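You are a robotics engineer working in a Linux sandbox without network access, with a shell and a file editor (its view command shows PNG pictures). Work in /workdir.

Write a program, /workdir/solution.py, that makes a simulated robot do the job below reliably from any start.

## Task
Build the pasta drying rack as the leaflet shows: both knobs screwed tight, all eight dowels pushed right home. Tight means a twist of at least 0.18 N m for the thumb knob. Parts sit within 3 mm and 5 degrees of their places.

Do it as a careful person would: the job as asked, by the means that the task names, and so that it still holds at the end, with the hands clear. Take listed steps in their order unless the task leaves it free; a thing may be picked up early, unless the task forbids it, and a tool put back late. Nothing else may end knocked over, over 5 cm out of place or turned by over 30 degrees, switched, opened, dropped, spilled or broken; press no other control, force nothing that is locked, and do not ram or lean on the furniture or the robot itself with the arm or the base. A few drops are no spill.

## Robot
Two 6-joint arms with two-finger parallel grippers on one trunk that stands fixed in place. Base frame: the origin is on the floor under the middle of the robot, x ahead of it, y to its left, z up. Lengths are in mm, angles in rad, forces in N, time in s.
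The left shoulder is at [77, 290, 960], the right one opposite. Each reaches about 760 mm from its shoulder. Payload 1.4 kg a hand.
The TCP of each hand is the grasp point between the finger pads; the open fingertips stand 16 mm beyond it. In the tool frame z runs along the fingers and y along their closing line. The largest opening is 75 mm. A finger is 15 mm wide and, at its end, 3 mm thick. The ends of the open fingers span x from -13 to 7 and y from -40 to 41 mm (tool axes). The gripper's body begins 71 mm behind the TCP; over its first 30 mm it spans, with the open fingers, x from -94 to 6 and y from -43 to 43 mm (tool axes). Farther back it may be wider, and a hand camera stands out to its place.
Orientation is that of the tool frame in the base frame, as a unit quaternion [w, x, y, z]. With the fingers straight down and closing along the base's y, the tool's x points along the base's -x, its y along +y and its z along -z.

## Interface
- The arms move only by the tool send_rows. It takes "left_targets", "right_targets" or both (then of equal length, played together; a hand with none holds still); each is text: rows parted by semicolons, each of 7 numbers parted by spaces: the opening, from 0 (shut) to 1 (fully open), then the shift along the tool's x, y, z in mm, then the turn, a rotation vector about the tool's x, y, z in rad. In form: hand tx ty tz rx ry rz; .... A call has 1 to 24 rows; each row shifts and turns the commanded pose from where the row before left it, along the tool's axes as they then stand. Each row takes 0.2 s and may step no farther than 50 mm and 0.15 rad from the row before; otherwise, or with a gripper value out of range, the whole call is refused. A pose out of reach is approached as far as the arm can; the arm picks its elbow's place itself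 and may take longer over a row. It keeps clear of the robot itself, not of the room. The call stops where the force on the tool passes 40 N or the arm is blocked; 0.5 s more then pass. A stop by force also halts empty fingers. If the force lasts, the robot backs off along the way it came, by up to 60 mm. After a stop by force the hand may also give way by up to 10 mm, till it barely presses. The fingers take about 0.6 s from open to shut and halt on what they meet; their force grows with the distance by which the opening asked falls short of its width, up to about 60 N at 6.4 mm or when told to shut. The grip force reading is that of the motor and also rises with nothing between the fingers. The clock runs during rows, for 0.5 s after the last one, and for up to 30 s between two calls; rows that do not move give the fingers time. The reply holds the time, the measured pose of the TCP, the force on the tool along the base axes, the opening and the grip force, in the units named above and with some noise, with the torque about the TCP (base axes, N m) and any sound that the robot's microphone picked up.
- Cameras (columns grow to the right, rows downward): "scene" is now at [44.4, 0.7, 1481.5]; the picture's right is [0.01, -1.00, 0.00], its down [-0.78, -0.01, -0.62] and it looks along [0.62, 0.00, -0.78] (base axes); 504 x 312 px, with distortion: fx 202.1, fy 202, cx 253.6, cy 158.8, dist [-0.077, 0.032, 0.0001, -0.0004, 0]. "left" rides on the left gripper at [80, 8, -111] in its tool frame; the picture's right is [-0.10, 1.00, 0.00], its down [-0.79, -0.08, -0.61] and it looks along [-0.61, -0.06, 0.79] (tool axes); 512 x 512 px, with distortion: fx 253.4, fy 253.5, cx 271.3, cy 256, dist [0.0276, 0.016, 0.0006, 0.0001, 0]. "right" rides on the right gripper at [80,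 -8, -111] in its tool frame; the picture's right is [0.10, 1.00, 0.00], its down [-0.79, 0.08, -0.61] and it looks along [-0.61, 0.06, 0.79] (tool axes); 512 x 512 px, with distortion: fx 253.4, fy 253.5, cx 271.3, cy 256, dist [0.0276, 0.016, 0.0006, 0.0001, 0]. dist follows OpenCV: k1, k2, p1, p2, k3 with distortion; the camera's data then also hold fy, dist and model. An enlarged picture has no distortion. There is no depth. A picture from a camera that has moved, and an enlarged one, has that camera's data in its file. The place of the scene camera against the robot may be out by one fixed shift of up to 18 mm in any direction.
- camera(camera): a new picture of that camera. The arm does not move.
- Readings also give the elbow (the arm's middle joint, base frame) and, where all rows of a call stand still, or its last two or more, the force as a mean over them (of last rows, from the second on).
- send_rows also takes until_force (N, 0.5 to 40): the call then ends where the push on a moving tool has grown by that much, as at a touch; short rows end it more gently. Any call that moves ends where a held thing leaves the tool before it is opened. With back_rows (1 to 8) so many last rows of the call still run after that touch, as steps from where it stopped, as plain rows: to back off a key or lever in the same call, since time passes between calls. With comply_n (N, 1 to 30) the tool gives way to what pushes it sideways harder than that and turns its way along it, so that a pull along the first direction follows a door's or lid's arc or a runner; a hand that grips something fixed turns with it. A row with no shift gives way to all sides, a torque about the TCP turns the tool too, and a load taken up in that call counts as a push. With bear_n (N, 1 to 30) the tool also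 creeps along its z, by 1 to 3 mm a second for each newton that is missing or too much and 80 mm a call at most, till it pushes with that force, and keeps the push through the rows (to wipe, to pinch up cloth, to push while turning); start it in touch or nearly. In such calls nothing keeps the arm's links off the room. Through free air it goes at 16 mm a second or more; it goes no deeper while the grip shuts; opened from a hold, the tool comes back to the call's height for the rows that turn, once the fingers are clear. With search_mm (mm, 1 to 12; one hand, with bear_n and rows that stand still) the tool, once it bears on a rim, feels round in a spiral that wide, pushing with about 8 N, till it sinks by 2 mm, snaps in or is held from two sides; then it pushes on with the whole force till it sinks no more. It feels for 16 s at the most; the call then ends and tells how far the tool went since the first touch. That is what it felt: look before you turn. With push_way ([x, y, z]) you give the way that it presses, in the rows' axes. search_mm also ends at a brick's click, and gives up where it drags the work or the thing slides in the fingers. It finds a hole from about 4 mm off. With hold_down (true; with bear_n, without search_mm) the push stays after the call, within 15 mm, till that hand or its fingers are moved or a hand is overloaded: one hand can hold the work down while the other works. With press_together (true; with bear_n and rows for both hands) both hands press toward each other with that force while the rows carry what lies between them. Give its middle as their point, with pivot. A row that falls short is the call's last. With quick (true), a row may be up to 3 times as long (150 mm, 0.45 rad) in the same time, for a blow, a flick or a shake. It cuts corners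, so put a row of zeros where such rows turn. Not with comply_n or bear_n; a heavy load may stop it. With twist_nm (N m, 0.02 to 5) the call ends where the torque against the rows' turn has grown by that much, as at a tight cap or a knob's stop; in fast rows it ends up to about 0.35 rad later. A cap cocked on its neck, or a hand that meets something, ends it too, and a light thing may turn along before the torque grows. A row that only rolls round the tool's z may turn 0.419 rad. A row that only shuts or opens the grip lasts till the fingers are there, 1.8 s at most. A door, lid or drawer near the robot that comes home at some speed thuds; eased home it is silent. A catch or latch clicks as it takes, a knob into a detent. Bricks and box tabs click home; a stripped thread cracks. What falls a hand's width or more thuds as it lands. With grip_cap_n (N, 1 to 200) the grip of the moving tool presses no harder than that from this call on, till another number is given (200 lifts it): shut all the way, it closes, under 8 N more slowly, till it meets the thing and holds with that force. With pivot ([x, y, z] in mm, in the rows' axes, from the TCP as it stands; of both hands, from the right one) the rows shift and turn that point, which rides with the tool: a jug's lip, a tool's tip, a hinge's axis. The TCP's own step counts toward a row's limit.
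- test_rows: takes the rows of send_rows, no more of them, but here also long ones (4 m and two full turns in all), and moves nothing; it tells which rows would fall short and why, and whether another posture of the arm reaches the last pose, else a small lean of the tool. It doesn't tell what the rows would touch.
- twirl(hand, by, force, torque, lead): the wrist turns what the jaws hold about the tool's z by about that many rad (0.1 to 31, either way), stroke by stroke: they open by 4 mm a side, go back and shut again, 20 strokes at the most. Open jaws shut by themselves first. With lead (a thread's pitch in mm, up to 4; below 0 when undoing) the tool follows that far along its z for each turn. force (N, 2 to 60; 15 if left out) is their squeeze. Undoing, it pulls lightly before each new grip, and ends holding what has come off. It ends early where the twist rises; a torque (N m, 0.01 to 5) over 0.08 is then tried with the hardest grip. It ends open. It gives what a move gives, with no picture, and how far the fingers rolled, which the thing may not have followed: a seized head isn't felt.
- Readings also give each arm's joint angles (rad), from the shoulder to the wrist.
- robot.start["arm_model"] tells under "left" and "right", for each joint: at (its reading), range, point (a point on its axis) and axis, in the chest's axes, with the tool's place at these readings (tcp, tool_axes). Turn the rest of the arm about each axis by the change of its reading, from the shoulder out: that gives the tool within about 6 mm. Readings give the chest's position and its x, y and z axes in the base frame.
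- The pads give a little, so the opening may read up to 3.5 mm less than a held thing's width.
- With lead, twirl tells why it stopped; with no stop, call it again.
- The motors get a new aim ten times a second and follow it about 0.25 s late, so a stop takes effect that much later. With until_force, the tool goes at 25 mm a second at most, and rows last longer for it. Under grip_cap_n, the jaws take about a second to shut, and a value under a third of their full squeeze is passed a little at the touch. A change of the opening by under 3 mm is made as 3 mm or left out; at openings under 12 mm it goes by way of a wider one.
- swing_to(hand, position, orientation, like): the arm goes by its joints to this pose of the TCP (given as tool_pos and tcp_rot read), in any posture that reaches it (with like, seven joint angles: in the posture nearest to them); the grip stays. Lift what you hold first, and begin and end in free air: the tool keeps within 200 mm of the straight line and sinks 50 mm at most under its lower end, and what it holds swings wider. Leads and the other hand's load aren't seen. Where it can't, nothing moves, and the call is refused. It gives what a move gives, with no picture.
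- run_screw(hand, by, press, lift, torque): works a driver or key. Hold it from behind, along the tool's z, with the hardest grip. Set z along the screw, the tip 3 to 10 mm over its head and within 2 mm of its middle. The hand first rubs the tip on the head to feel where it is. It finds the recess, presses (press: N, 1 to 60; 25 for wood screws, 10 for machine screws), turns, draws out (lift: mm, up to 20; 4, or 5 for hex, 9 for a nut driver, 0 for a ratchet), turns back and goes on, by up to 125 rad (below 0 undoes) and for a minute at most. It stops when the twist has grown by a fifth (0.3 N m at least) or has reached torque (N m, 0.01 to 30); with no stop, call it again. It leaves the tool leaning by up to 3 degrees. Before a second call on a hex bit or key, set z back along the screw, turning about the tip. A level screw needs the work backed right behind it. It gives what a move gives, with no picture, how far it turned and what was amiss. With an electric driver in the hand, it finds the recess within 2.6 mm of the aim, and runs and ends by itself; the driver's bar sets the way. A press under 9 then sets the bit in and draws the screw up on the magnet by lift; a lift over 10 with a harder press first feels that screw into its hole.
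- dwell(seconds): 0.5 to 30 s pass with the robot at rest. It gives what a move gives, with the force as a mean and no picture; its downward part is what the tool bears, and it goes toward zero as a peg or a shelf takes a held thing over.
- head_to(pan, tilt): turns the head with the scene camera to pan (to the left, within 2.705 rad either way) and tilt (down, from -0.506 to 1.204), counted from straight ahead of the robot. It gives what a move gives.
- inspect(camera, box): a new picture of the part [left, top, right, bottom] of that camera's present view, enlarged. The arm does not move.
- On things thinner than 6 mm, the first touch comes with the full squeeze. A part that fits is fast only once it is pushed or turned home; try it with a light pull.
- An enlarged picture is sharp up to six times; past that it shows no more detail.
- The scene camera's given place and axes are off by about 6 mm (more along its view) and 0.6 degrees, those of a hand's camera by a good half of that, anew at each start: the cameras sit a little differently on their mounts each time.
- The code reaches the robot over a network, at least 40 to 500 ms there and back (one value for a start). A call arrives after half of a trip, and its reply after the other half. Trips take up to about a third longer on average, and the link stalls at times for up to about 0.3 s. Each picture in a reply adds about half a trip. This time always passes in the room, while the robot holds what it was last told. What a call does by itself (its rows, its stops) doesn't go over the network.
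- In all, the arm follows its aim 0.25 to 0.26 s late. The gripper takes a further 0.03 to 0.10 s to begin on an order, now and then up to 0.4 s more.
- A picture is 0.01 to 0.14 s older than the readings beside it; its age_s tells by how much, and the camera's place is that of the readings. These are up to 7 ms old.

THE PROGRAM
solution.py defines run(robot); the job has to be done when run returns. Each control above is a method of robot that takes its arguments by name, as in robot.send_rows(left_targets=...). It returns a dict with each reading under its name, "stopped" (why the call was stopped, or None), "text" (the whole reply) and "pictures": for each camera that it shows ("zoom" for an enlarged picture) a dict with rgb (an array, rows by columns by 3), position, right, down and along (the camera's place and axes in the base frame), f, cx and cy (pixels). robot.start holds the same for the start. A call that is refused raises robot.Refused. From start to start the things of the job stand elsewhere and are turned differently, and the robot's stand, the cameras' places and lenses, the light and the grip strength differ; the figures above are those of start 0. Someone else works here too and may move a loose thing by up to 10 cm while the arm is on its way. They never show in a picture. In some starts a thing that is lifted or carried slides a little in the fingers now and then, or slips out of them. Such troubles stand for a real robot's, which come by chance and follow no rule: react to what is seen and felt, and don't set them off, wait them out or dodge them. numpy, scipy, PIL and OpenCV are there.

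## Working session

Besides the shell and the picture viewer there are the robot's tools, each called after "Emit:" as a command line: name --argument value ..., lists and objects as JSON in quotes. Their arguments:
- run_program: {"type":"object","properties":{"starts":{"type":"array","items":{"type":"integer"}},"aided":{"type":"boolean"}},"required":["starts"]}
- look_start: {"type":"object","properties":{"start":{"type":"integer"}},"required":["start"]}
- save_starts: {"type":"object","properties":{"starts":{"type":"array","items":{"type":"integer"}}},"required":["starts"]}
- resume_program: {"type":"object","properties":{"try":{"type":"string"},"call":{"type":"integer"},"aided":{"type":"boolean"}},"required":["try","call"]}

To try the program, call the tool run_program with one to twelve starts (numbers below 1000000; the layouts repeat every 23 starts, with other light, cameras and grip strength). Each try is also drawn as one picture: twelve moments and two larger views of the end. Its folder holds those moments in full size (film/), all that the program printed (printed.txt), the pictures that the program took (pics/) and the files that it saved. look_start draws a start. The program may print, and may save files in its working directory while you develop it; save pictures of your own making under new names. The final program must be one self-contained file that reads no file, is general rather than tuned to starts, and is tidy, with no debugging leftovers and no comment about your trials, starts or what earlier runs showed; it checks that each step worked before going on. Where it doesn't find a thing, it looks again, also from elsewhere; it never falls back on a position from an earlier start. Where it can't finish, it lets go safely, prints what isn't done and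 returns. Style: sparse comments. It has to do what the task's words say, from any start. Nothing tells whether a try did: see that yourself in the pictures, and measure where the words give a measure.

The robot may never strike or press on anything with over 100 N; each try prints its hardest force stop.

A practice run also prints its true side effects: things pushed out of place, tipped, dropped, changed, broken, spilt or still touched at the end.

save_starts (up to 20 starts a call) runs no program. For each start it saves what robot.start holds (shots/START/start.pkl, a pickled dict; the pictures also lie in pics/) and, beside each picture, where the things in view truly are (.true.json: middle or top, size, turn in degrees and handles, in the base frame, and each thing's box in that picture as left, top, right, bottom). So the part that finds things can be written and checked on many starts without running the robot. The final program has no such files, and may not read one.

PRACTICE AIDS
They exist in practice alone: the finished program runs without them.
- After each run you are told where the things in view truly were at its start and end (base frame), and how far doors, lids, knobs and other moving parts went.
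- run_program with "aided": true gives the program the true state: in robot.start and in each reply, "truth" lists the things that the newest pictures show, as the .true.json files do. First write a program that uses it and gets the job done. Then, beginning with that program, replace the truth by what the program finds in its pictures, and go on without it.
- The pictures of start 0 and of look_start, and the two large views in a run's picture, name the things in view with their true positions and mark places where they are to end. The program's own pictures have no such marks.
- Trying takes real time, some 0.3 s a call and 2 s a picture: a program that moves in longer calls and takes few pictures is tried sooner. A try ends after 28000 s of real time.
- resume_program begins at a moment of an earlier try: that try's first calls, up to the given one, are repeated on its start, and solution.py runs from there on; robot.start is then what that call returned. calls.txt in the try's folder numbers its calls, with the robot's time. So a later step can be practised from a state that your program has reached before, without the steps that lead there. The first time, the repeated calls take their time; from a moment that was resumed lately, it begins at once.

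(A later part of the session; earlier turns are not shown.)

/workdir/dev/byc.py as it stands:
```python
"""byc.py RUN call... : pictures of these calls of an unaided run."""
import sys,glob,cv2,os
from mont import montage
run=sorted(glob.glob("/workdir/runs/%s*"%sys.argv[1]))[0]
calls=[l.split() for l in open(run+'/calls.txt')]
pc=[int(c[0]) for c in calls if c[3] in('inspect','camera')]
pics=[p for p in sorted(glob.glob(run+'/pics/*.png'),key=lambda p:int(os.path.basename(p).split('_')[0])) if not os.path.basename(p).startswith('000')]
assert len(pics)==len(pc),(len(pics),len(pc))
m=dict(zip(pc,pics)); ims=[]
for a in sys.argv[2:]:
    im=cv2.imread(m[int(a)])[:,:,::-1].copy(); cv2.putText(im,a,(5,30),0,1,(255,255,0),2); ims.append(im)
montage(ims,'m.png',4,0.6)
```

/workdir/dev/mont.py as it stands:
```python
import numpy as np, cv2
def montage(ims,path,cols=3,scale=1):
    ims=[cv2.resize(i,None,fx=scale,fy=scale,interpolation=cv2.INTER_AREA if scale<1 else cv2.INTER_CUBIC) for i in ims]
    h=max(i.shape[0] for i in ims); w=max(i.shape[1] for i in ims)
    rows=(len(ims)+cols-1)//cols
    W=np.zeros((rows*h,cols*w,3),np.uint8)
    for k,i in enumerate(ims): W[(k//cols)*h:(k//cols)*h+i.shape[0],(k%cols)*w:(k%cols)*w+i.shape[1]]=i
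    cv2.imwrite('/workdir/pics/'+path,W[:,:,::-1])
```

```bash
cd /workdir; sed -n 2555,2790p solution.py
```

```text
        self.let_go(feed)

    def start_knob(self, post):
        """Sets a knob on a stud and turns it till it holds against a pull."""
        seats = [(0, shift(0, 0, STUD_TOP) @ X) for X in Knob.symmetries]
        feed = self.bring(self.knobs, KNOB_GRIPS, post, seats, [turned(EZ, -25), turned(EZ, -50)])
        arm, knob = feed.arm, feed.body
        self.wound[knob] = 0.0
        feed.arrive((30, 12, 240), (90, 12, 240))
        for _ in range(5):
            feed.line_up()
            feed.approach(-4.0, 1.5, 0.0, 7.0)
            feed.look()
            if np.linalg.norm(feed.aside()) > 2.5 + 2 * feed.doubt():
                continue
            top, X = feed.mouths()[0], shift(feed.aside()) @ arm.pose()
            swing = np.array([turn_about(top, -EZ * a * DEG) @ X for a in range(6, 67, 6)])
            Q, margin = arm.ik(swing)
            free = (margin > 0.03) & (self.room(arm, ignore=[knob]).clearance(Q) > 1)
            swing = swing[:max(np.r_[free, False].argmin(), 4)]
            self.play(arm, [self.aim_for(arm, Y, [(-EZ * 2, top)]) for Y in swing] + [self.aim_for(arm, swing[-1])])
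            if feed.holds_fast():
                self.wound[knob] = len(swing) * 6 * DEG
                self.let_go(feed)
                return
        raise Trouble("the knob would not take the thread")

    def knob_hand(self, knob, yaw, pitch):
        return corner_at(tool_axes(yaw, pitch), knob.point() + EZ * 4)

    def widest_swing(self, knob):
        """The best (arm, pitch, first heading, last heading) for strokes round a knob."""
        yaws, swings = np.arange(150, -151, -3) * DEG, []
        for arm in (self.left, self.right):
            room = self.room(arm, ignore=[knob], width=knob.shape.opening, alone=True)
            for pitch in np.array([40, 35, 45, 30, 50]) * DEG:
                good = np.ones(len(yaws), bool)
                for dip, least in ((0, 0.06), (4 * DEG, -1)):
                    Q, margin = arm.ik(np.array([self.knob_hand(knob, yaw, pitch - dip) for yaw in yaws]))
                    good &= (margin > least) & (room.clearance(Q) > 2)
                ends = np.flatnonzero(np.diff(np.r_[0, good, 0])).reshape(-1, 2)
                for first, last in ends:
                    spare = max(last - first - 32, 0) // 2
                    swings.append((last - first - 2 * spare + 0.1 * spare - abs(pitch / DEG - 40) * 0.15, arm, pitch,
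                                   yaws[first + spare], yaws[last - 1 - spare]))
        if not swings or max(s[0] for s in swings) < 6:
            raise Trouble("no hand can turn the knob")
        return max(swings, key=lambda swing: swing[0])[1:]

    def look_at_knob(self, arm, knob):
        """Finds the knob and the rack, which may have turned along with it; returns the gap under the knob."""
        views = self.pictures([knob.point() + EZ * 25, knob.point() - EZ * 35], [arm.camera], 30)
        before, doubts = self.world.filter.snapshot(), [(2, 0), (20, 0), (20, 7)]

        def admit(scale, turn):
            knob.loosen(spread((0.05, 0.05, 0.3), 0))
            self.foot.loosen(NUDGED * scale)
            self.foot.loosen(spread(0, (0, 0, turn)), flat(knob.point()))

        report = self.world.fit_best(views, self.rack(), [lambda d=d: admit(*d) for d in doubts])
        if agreement(report) < 0.78:
            self.world.filter.restore(before)
            views += self.pictures(np.vstack([apply(b.pose(), b.shape.corners) for b in self.frame()]), [self.world.head])
            report = self.world.fit_best(views, self.rack(), [lambda d=d: admit(*d) for d in doubts + [(50, 0), (50, 10)]])
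        if report.get(knob, (0, 0))[0] < 0.4 or agreement(report) < 0.55:
            raise Trouble("the knob is not where it should be")
        return knob.value[2, 3] - POST_TOP - BEAM[2]

    def twist(self, arm, X):
        """The hand's twist on a knob, by the motors' torque and by how far the wrist trails the pose X."""
        return (self.reply[arm.side + "_moment"][2] - gap(arm.read_pose, self.aim_for(arm, X))[1][2] / DEG * 0.26) / 2

    def screw_down(self, knob):
        arm, pitch, first, last = self.widest_swing(knob)
        hand, opening = lambda yaw: self.knob_hand(knob, yaw, pitch), knob.shape.opening - 4
        yaws, trim, twists = np.linspace(first, last, int((first - last) / 0.12) + 2), np.zeros(3), []
        self.park(self.other(arm))
        self.go(arm, self.stand_off(arm, hand(first), opening), opening)
        self.look_at_knob(arm, knob)
        self.line(arm, hand(first), 10)
        self.engaged = arm, opening
        for stroke in range(150):
            self.settle(arm, hand(first), 3.0)
            to_go = THREAD_TURNS - self.wound[knob] / (2 * np.pi)
            if stroke % 2 == 0 or to_go < 1.5:
                seen = self.look_at_knob(arm, knob)
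                trim += 0.4 * gap(arm.pose(), hand(first))[0]
            if to_go < -2:
                break
            if min(to_go, seen) - (first - last) / (2 * np.pi) > 0.4 and not twists:
                self.grip(arm, 0, [self.aim_for(arm, hand(yaw)) for yaw in yaws[1:]])
            elif twist := self.feel_for_stop(arm, knob, hand, first, last, twists):
                if seen > 2.5:
                    raise Trouble("the knob binds before it is down")
                self.engaged, self.tight[knob] = None, twist
                self.draw_back(arm, opening)
                return
            if arm.width < knob.shape.width - 6:
                raise Trouble("the fingers missed the knob")
            self.wound[knob] += first - last
            knob.value[2, 3] -= (first - last) / (2 * np.pi)
            way_back = [shift(trim + EZ * 4 * (k > 1)) @ hand(yaws[k]) for k in range(len(yaws) - 1)[::-1]]
            self.grip(arm, opening, [self.aim_for(arm, X) for X in way_back])
        raise Trouble("the knob does not get tight")

    def feel_for_stop(self, arm, knob, hand, first, last, twists):
        """One stroke in small steps. Returns the twist once it has risen firmly over that of free running, else 0.

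        The hand bears down, so that the rack does not turn along on the board.
        """
        self.grip(arm, 0)
        yaw, rise, tight = first, np.zeros(1), False
        while yaw > last + 0.01 and not tight:
            yaw = max(yaw - (3.5 if rise[-1] > 0.08 or yaw == first else 8) * DEG, last)
            self.play(arm, self.steps(arm.aim, self.aim_for(arm, hand(yaw), [(-EZ * BEARING_DOWN, knob.point())]), 12))
            twists.append(self.twist(arm, hand(yaw)))
            free = np.clip(np.percentile(twists, 35), 0.03, 0.22) if len(twists) > 5 else 0.12
            rise = np.array(twists[-8:]) - free
            tight = rise[-1] > FIRM_TWIST and (rise > 0.2).sum() > 1 or (rise > 0.2).sum() > 5
        self.line(arm, hand(yaw + 1.5 * DEG * tight), 12)
        return rise.max() * tight

    def set_knob(self, post):
        if not any(knob.parent is post for knob in self.knobs):
            self.start_knob(post)
        self.screw_down(next(knob for knob in self.knobs if knob.parent is post))

    def dowel_seat(self, x, side, roll=0):
        return flat((x, side * (BEAM[1] / 2 - HOLE_DEPTH + DOWEL_HALF), 0), -side * np.pi / 2) @ turned(EX, roll)

    def set_dowel(self, x, side):
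        seats = [(abs(roll) / 1500, self.dowel_seat(x, side, roll)) for roll in range(-70, 71, 10)]
        loose = [dowel for dowel in self.dowels if dowel.known and not dowel.fitted]
        near = [dowel for dowel in loose if (inv(self.foot.pose()) @ dowel.pose())[1, 3] * side > 0]
        # One that has fallen goes first, before the growing rack bars the way to it.
        fallen = [dowel for dowel in near if abs(dowel.value[2, 3] - DOWEL_REST) > 4]
        self.reseat()
        feed = self.bring(fallen or near or self.dowels, DOWEL_GRIPS, self.beam, seats)
        feed.body.relabel(inv(feed.seat) @ self.dowel_seat(x, side))
        feed.seat = self.dowel_seat(x, side)
        self.park(self.other(feed.arm))
        feed.arrive()
        feed.enter(0)
        feed.press_home()
        self.let_go(feed)


# A picture that shows too little can also end in a numerical error.
SETBACKS = (Trouble, ValueError, LookupError, cv2.error)


class Job(Builder):
    def prepare(self):
        self.park_both()
        self.find_work_board()
        self.list_parts()
        self.take_stock(lambda: True)
        for arm in (self.left, self.right):
            self.calibrate(arm)
        self.take_stock(lambda: all(body.known for body in self.parts()))

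    def to_do(self):
        """The steps that are left, in the leaflet's order, as (words, method, arguments)."""
        steps = [(f"pushing a {body.name} home", self.confirm, (body,)) for body in self.rack() if body in self.unconfirmed]
        steps += [("a post", self.set_post, ()) for post in self.posts if not post.fitted]
        steps += [("the beam", self.set_beam, ())] * (not self.beam.fitted)
        steps += [("a knob", self.set_knob, (post,)) for post in sorted(self.posts, key=lambda post: -post.value[0, 3])
                  if not any(knob.parent is post for knob in self.tight)]
        filled = [self.seats[dowel][:2, 3] for dowel in self.dowels if dowel.fitted]
        steps += [(f"a dowel from the {words}", self.set_dowel, (x, side)) for words, side in (("left", 1), ("right", -1))
                  for x in HOLES if not any(at == x and y * side > 0 for at, y in filled)]
        steps += [("pushing a dowel home", self.push_again, (dowel,)) for dowel in self.dowels if dowel in self.proud]
        steps += [(f"straightening a {body.name}", self.straighten, (body,)) for body in self.askew]
        return steps + [("a last look", self.look_over, ())] * (not self.looked_over)

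    def free_hands(self):
        feed, engaged, self.feed, self.engaged = self.feed, self.engaged, None, None
        if feed is not None and feed.arm.held is feed.body and not feed.back_out():
            self.let_go(feed)
        if engaged is not None:
            self.draw_back(*engaged)

    def recover(self, afresh):
        self.free_hands()
        for arm in (self.left, self.right):
            if afresh and arm.held and (X := self.free_place(arm)) is not None:
                self.lay_down(arm, X)
        self.park_both()
        self.reseat()
        self.take_stock(lambda: all(body.known for body in self.parts()))

    def build(self):
        in_all = 0
        while self.to_do():
            try:
                if self.in_a_row:
                    self.recover(self.in_a_row == 3)
                if not self.foot.known:
                    raise Trouble("the foot was not found")
                _, step, arguments = self.to_do()[0]
                step(*arguments)
                self.in_a_row = 0
            except SETBACKS as trouble:
                self.in_a_row, in_all = self.in_a_row + 1, in_all + 1
                if self.in_a_row > 6 or in_all > 30:
                    raise
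        self.park_both()

    def report(self):
        crooked = [body.name for body, offset in self.offsets.items() if abs(offset) > 2.2]
        print("The rack is built; the knobs took", " and ".join(f"{twist:.2f}" for twist in self.tight.values()), "N m.")
        if crooked:
            print("Not done: straightening a", " and a ".join(crooked))

    def stand_down(self):
        """Leaves things as safely as it can."""
        laying_down = [lambda arm=arm: arm.held and self.put_away(arm) for arm in (self.left, self.right)]
        for action in (self.free_hands, *laying_down, self.park_both):
            try:
                action()
            except SETBACKS as trouble:
                print("While standing down:", trouble)


def run(robot):
    job = Job(robot)
    try:
        job.prepare()
        job.build()
        job.report()
    except SETBACKS as trouble:
        left = [words for words, _, _ in job.to_do()] if job.board else ["the whole rack"]
        print(f"Stopped because {trouble}. Not done: {', '.join(left) or 'moving the hands clear'}.")
        job.stand_down()
```

```bash
cd /workdir/dev; python3 byc.py 082_start545 424 427 434 443 451 462 470 495 498 505 512 566; cp ../pics/m.png ../pics/m545.png; python3 byc.py 082_start550 319 320 406 409 418 427 435 443 468 471 480 487 498 505 512 517 542 544 552 597; cp ../pics/m.png ../pics/m550.png
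```

```text
(no output)
```

View /workdir/pics/m545.png

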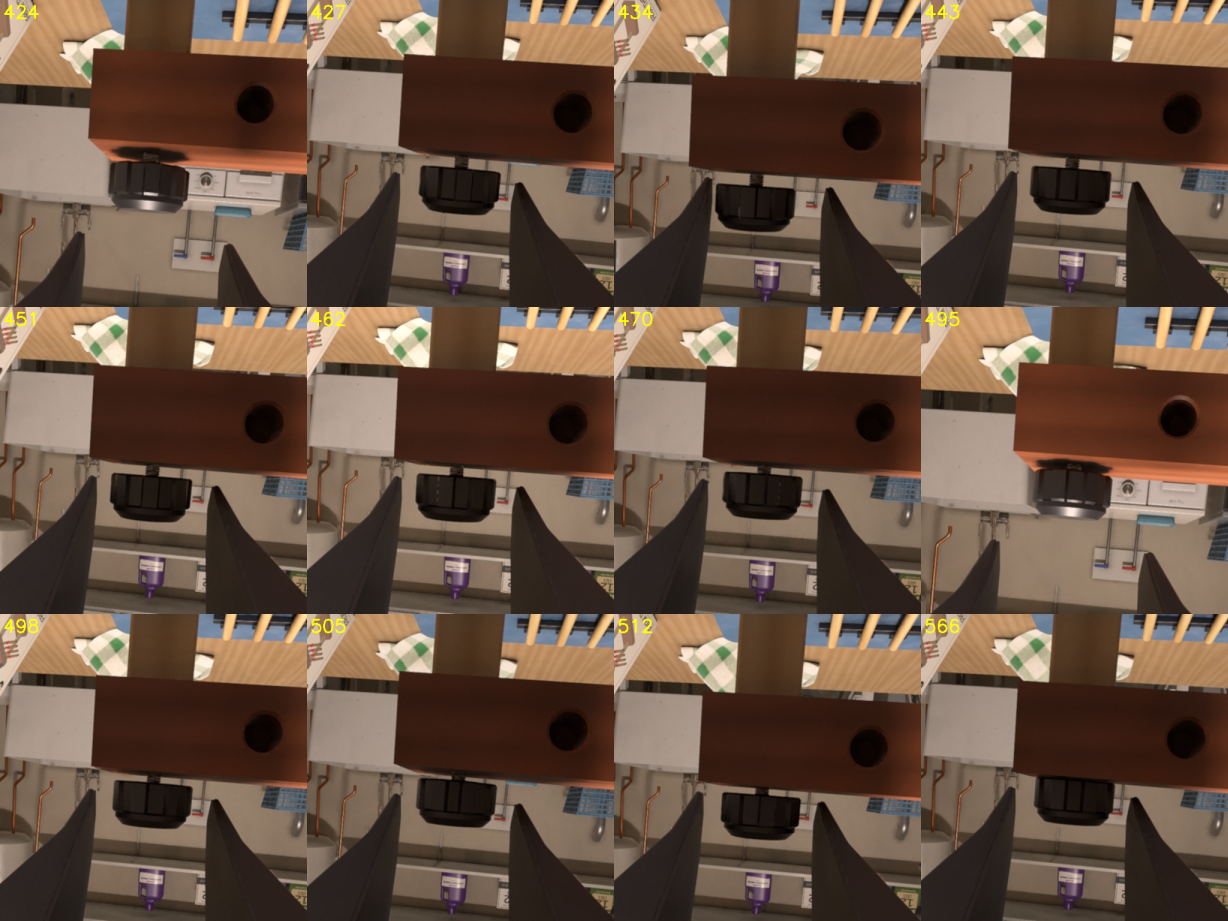

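View /workdir/pics/m550.png

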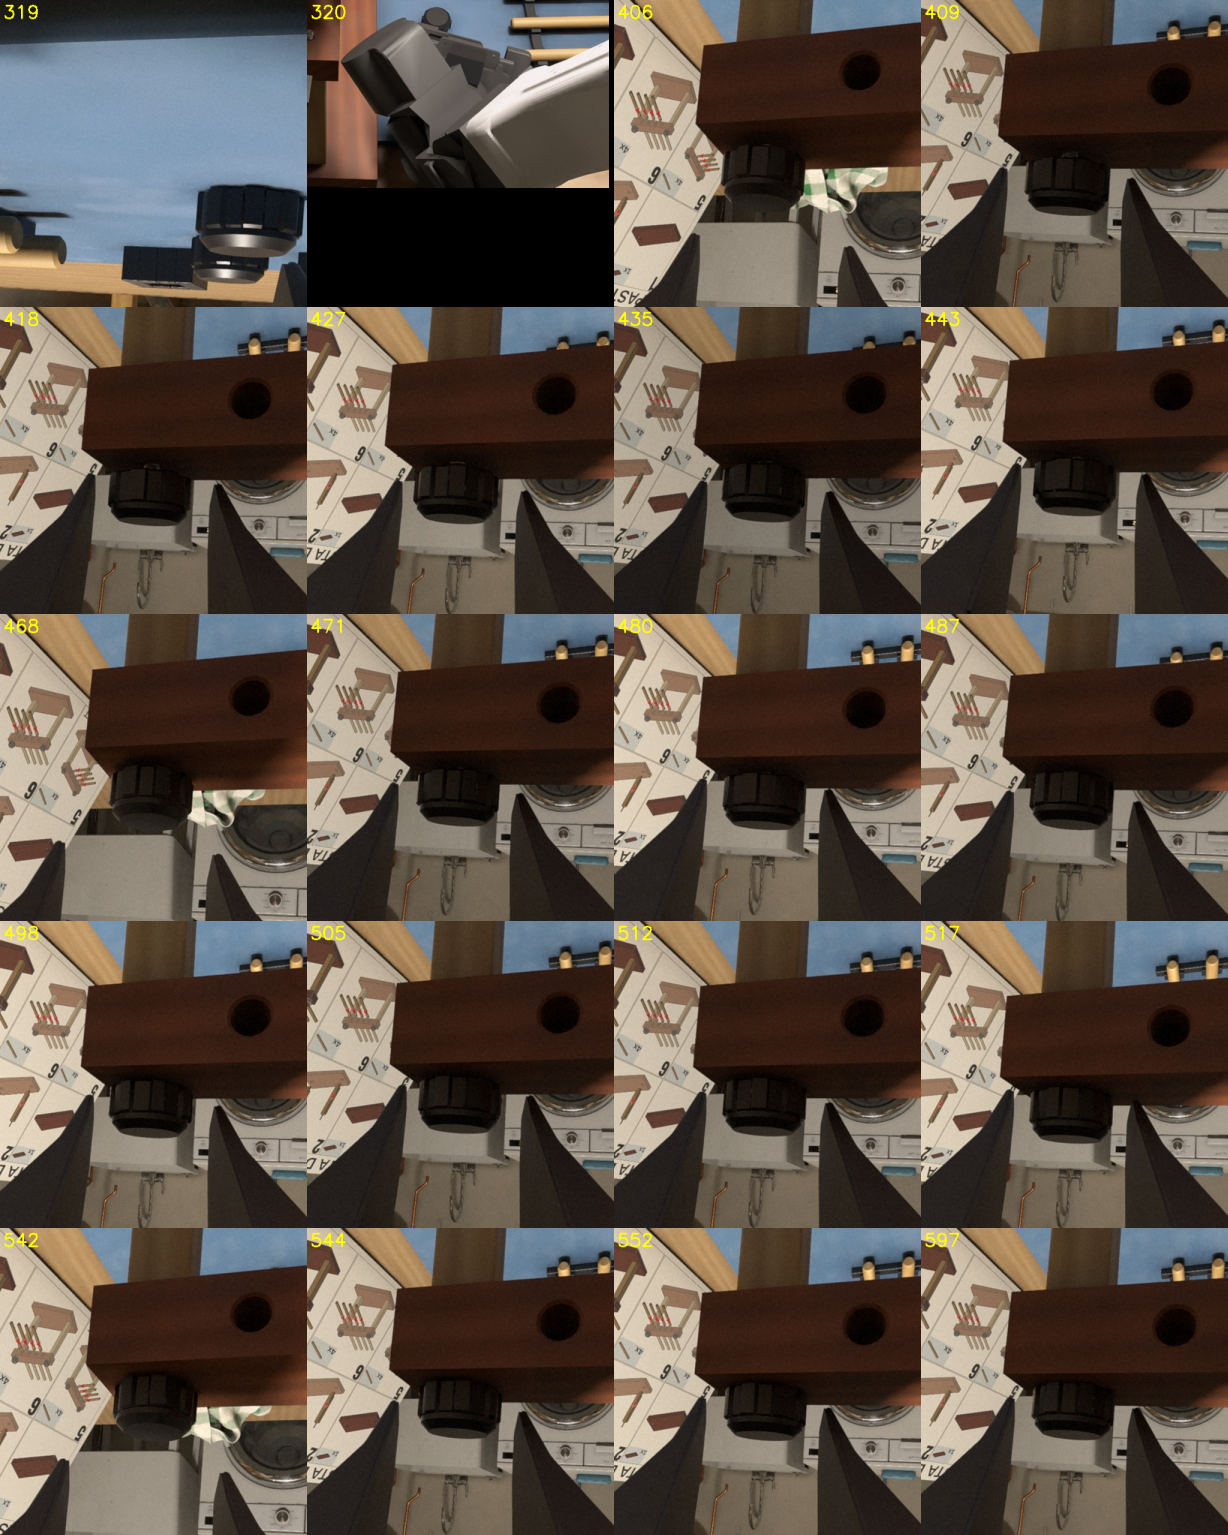

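```bash
cd /workdir/dev; python3 byc.py 082_start547 470 490 491 512 513 523 524 531; cp ../pics/m.png ../pics/m547.png; python3 byc.py 082_start549 311 312 317 318 339 340 348 356; cp ../pics/m.png ../pics/m549.png; ls /workdir/dev
```

```text
__pycache__
audit.sh
brief.sh
build.py
byc.py
cal0.py
cal1.py
cal2.py
cal3.py
cal_006_start1.pkl
dbg.py
driver.txt
driver_drop.txt
ed.py
ends.py
ends_all.txt
exp.py
fingers.py
fr1.py
fr2.py
kin.py
knobs.sh
lat.py
lat2.py
mock.py
mocks.sh
mont.py
plot.py
reach.py
recov.py
rect.py
seq.py
show.py
stock.py
unaided.py
vis0.py
```

View /workdir/pics/m547.png

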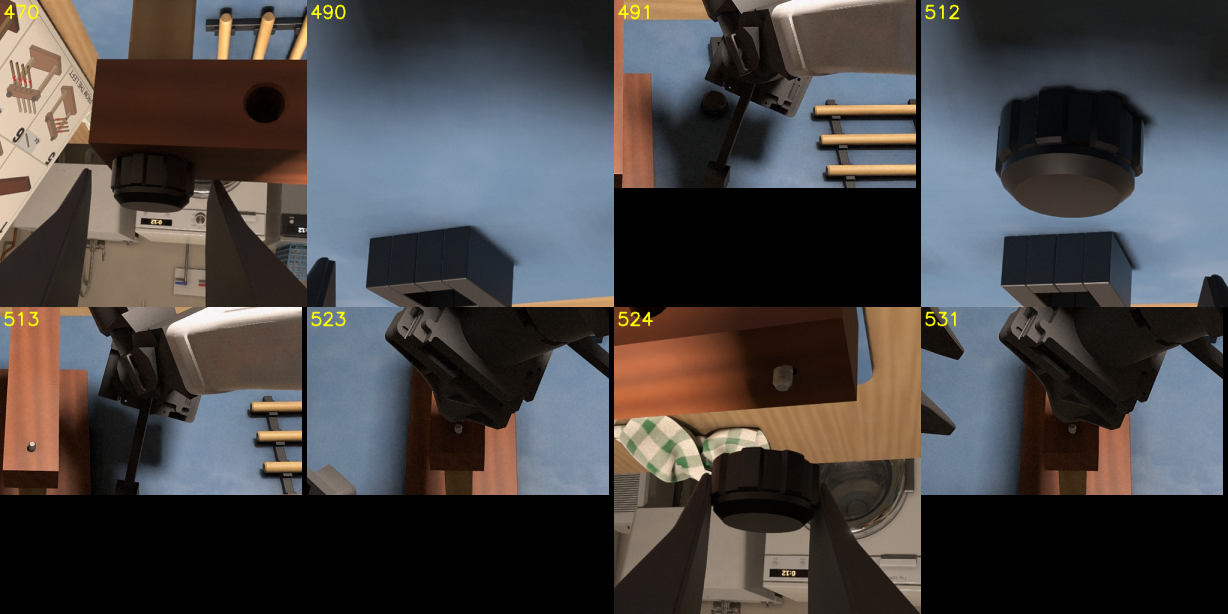

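View /workdir/pics/m549.png

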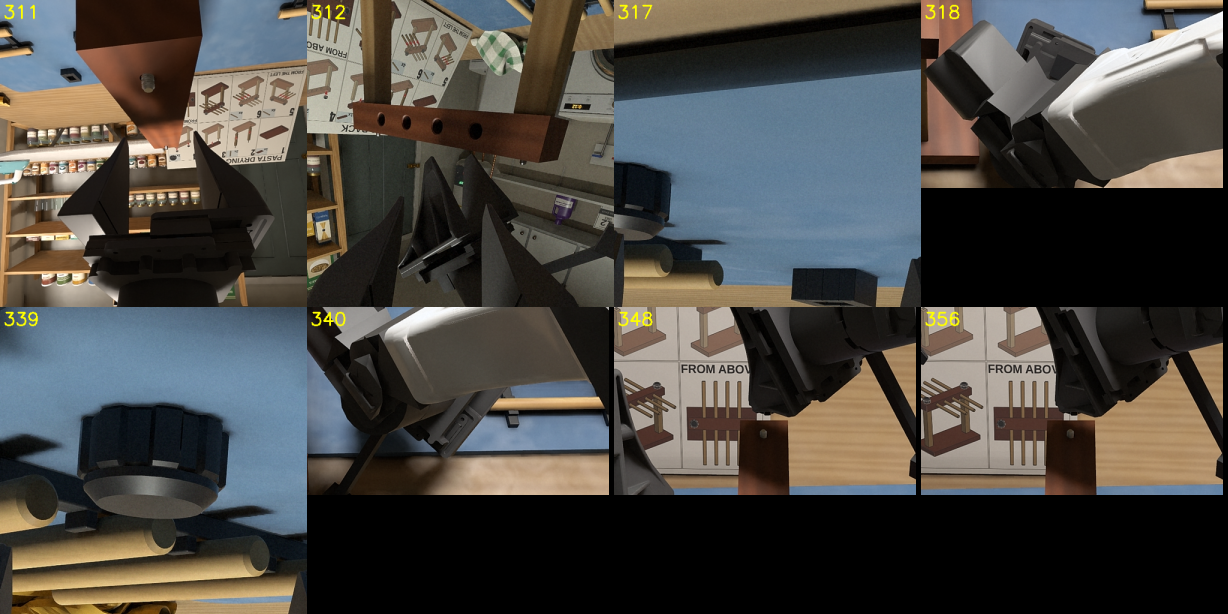

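View /workdir/runs/082_start550/film.png

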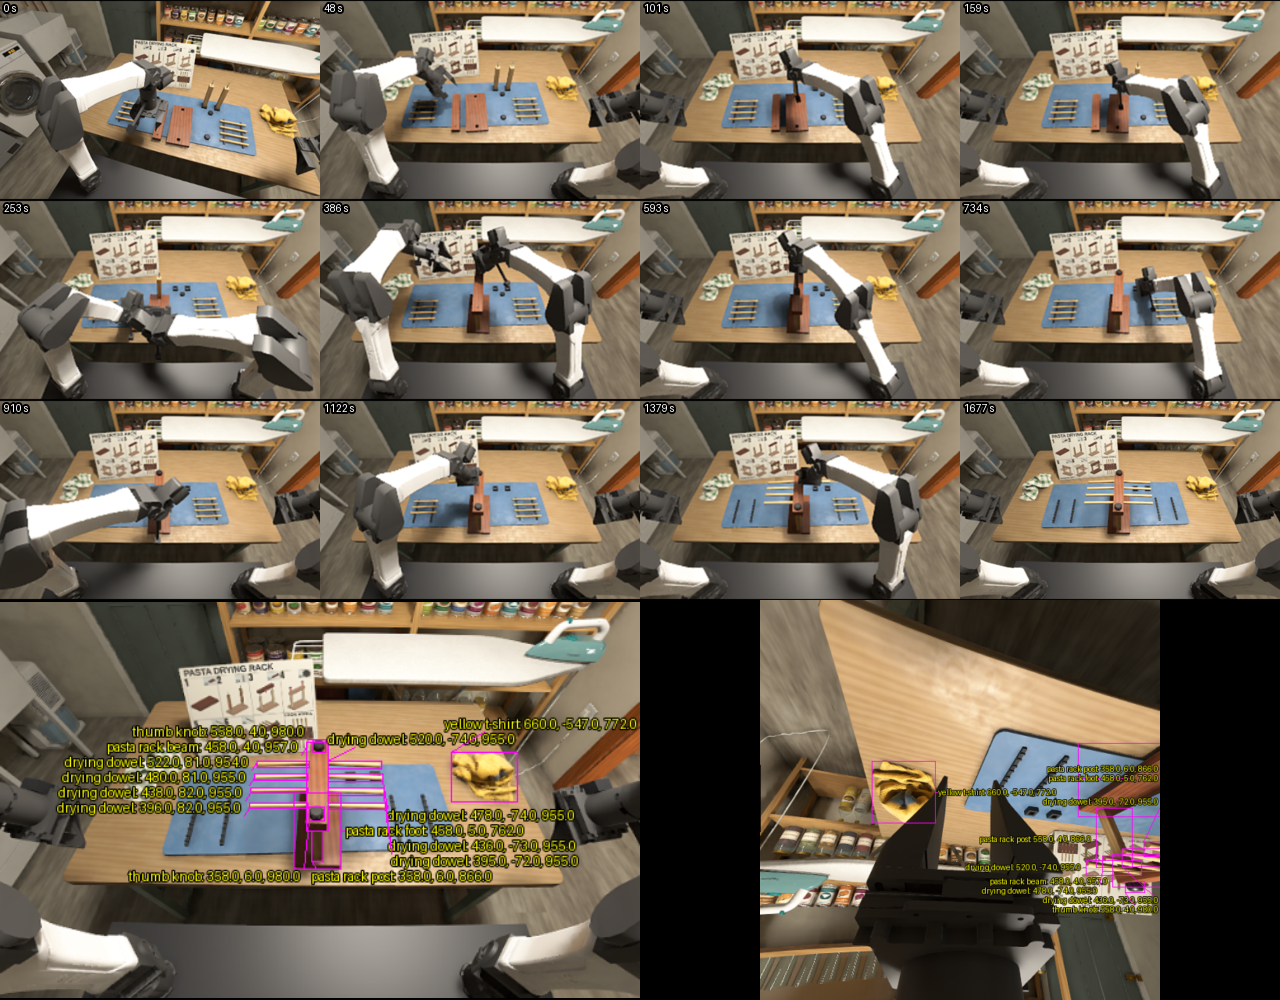

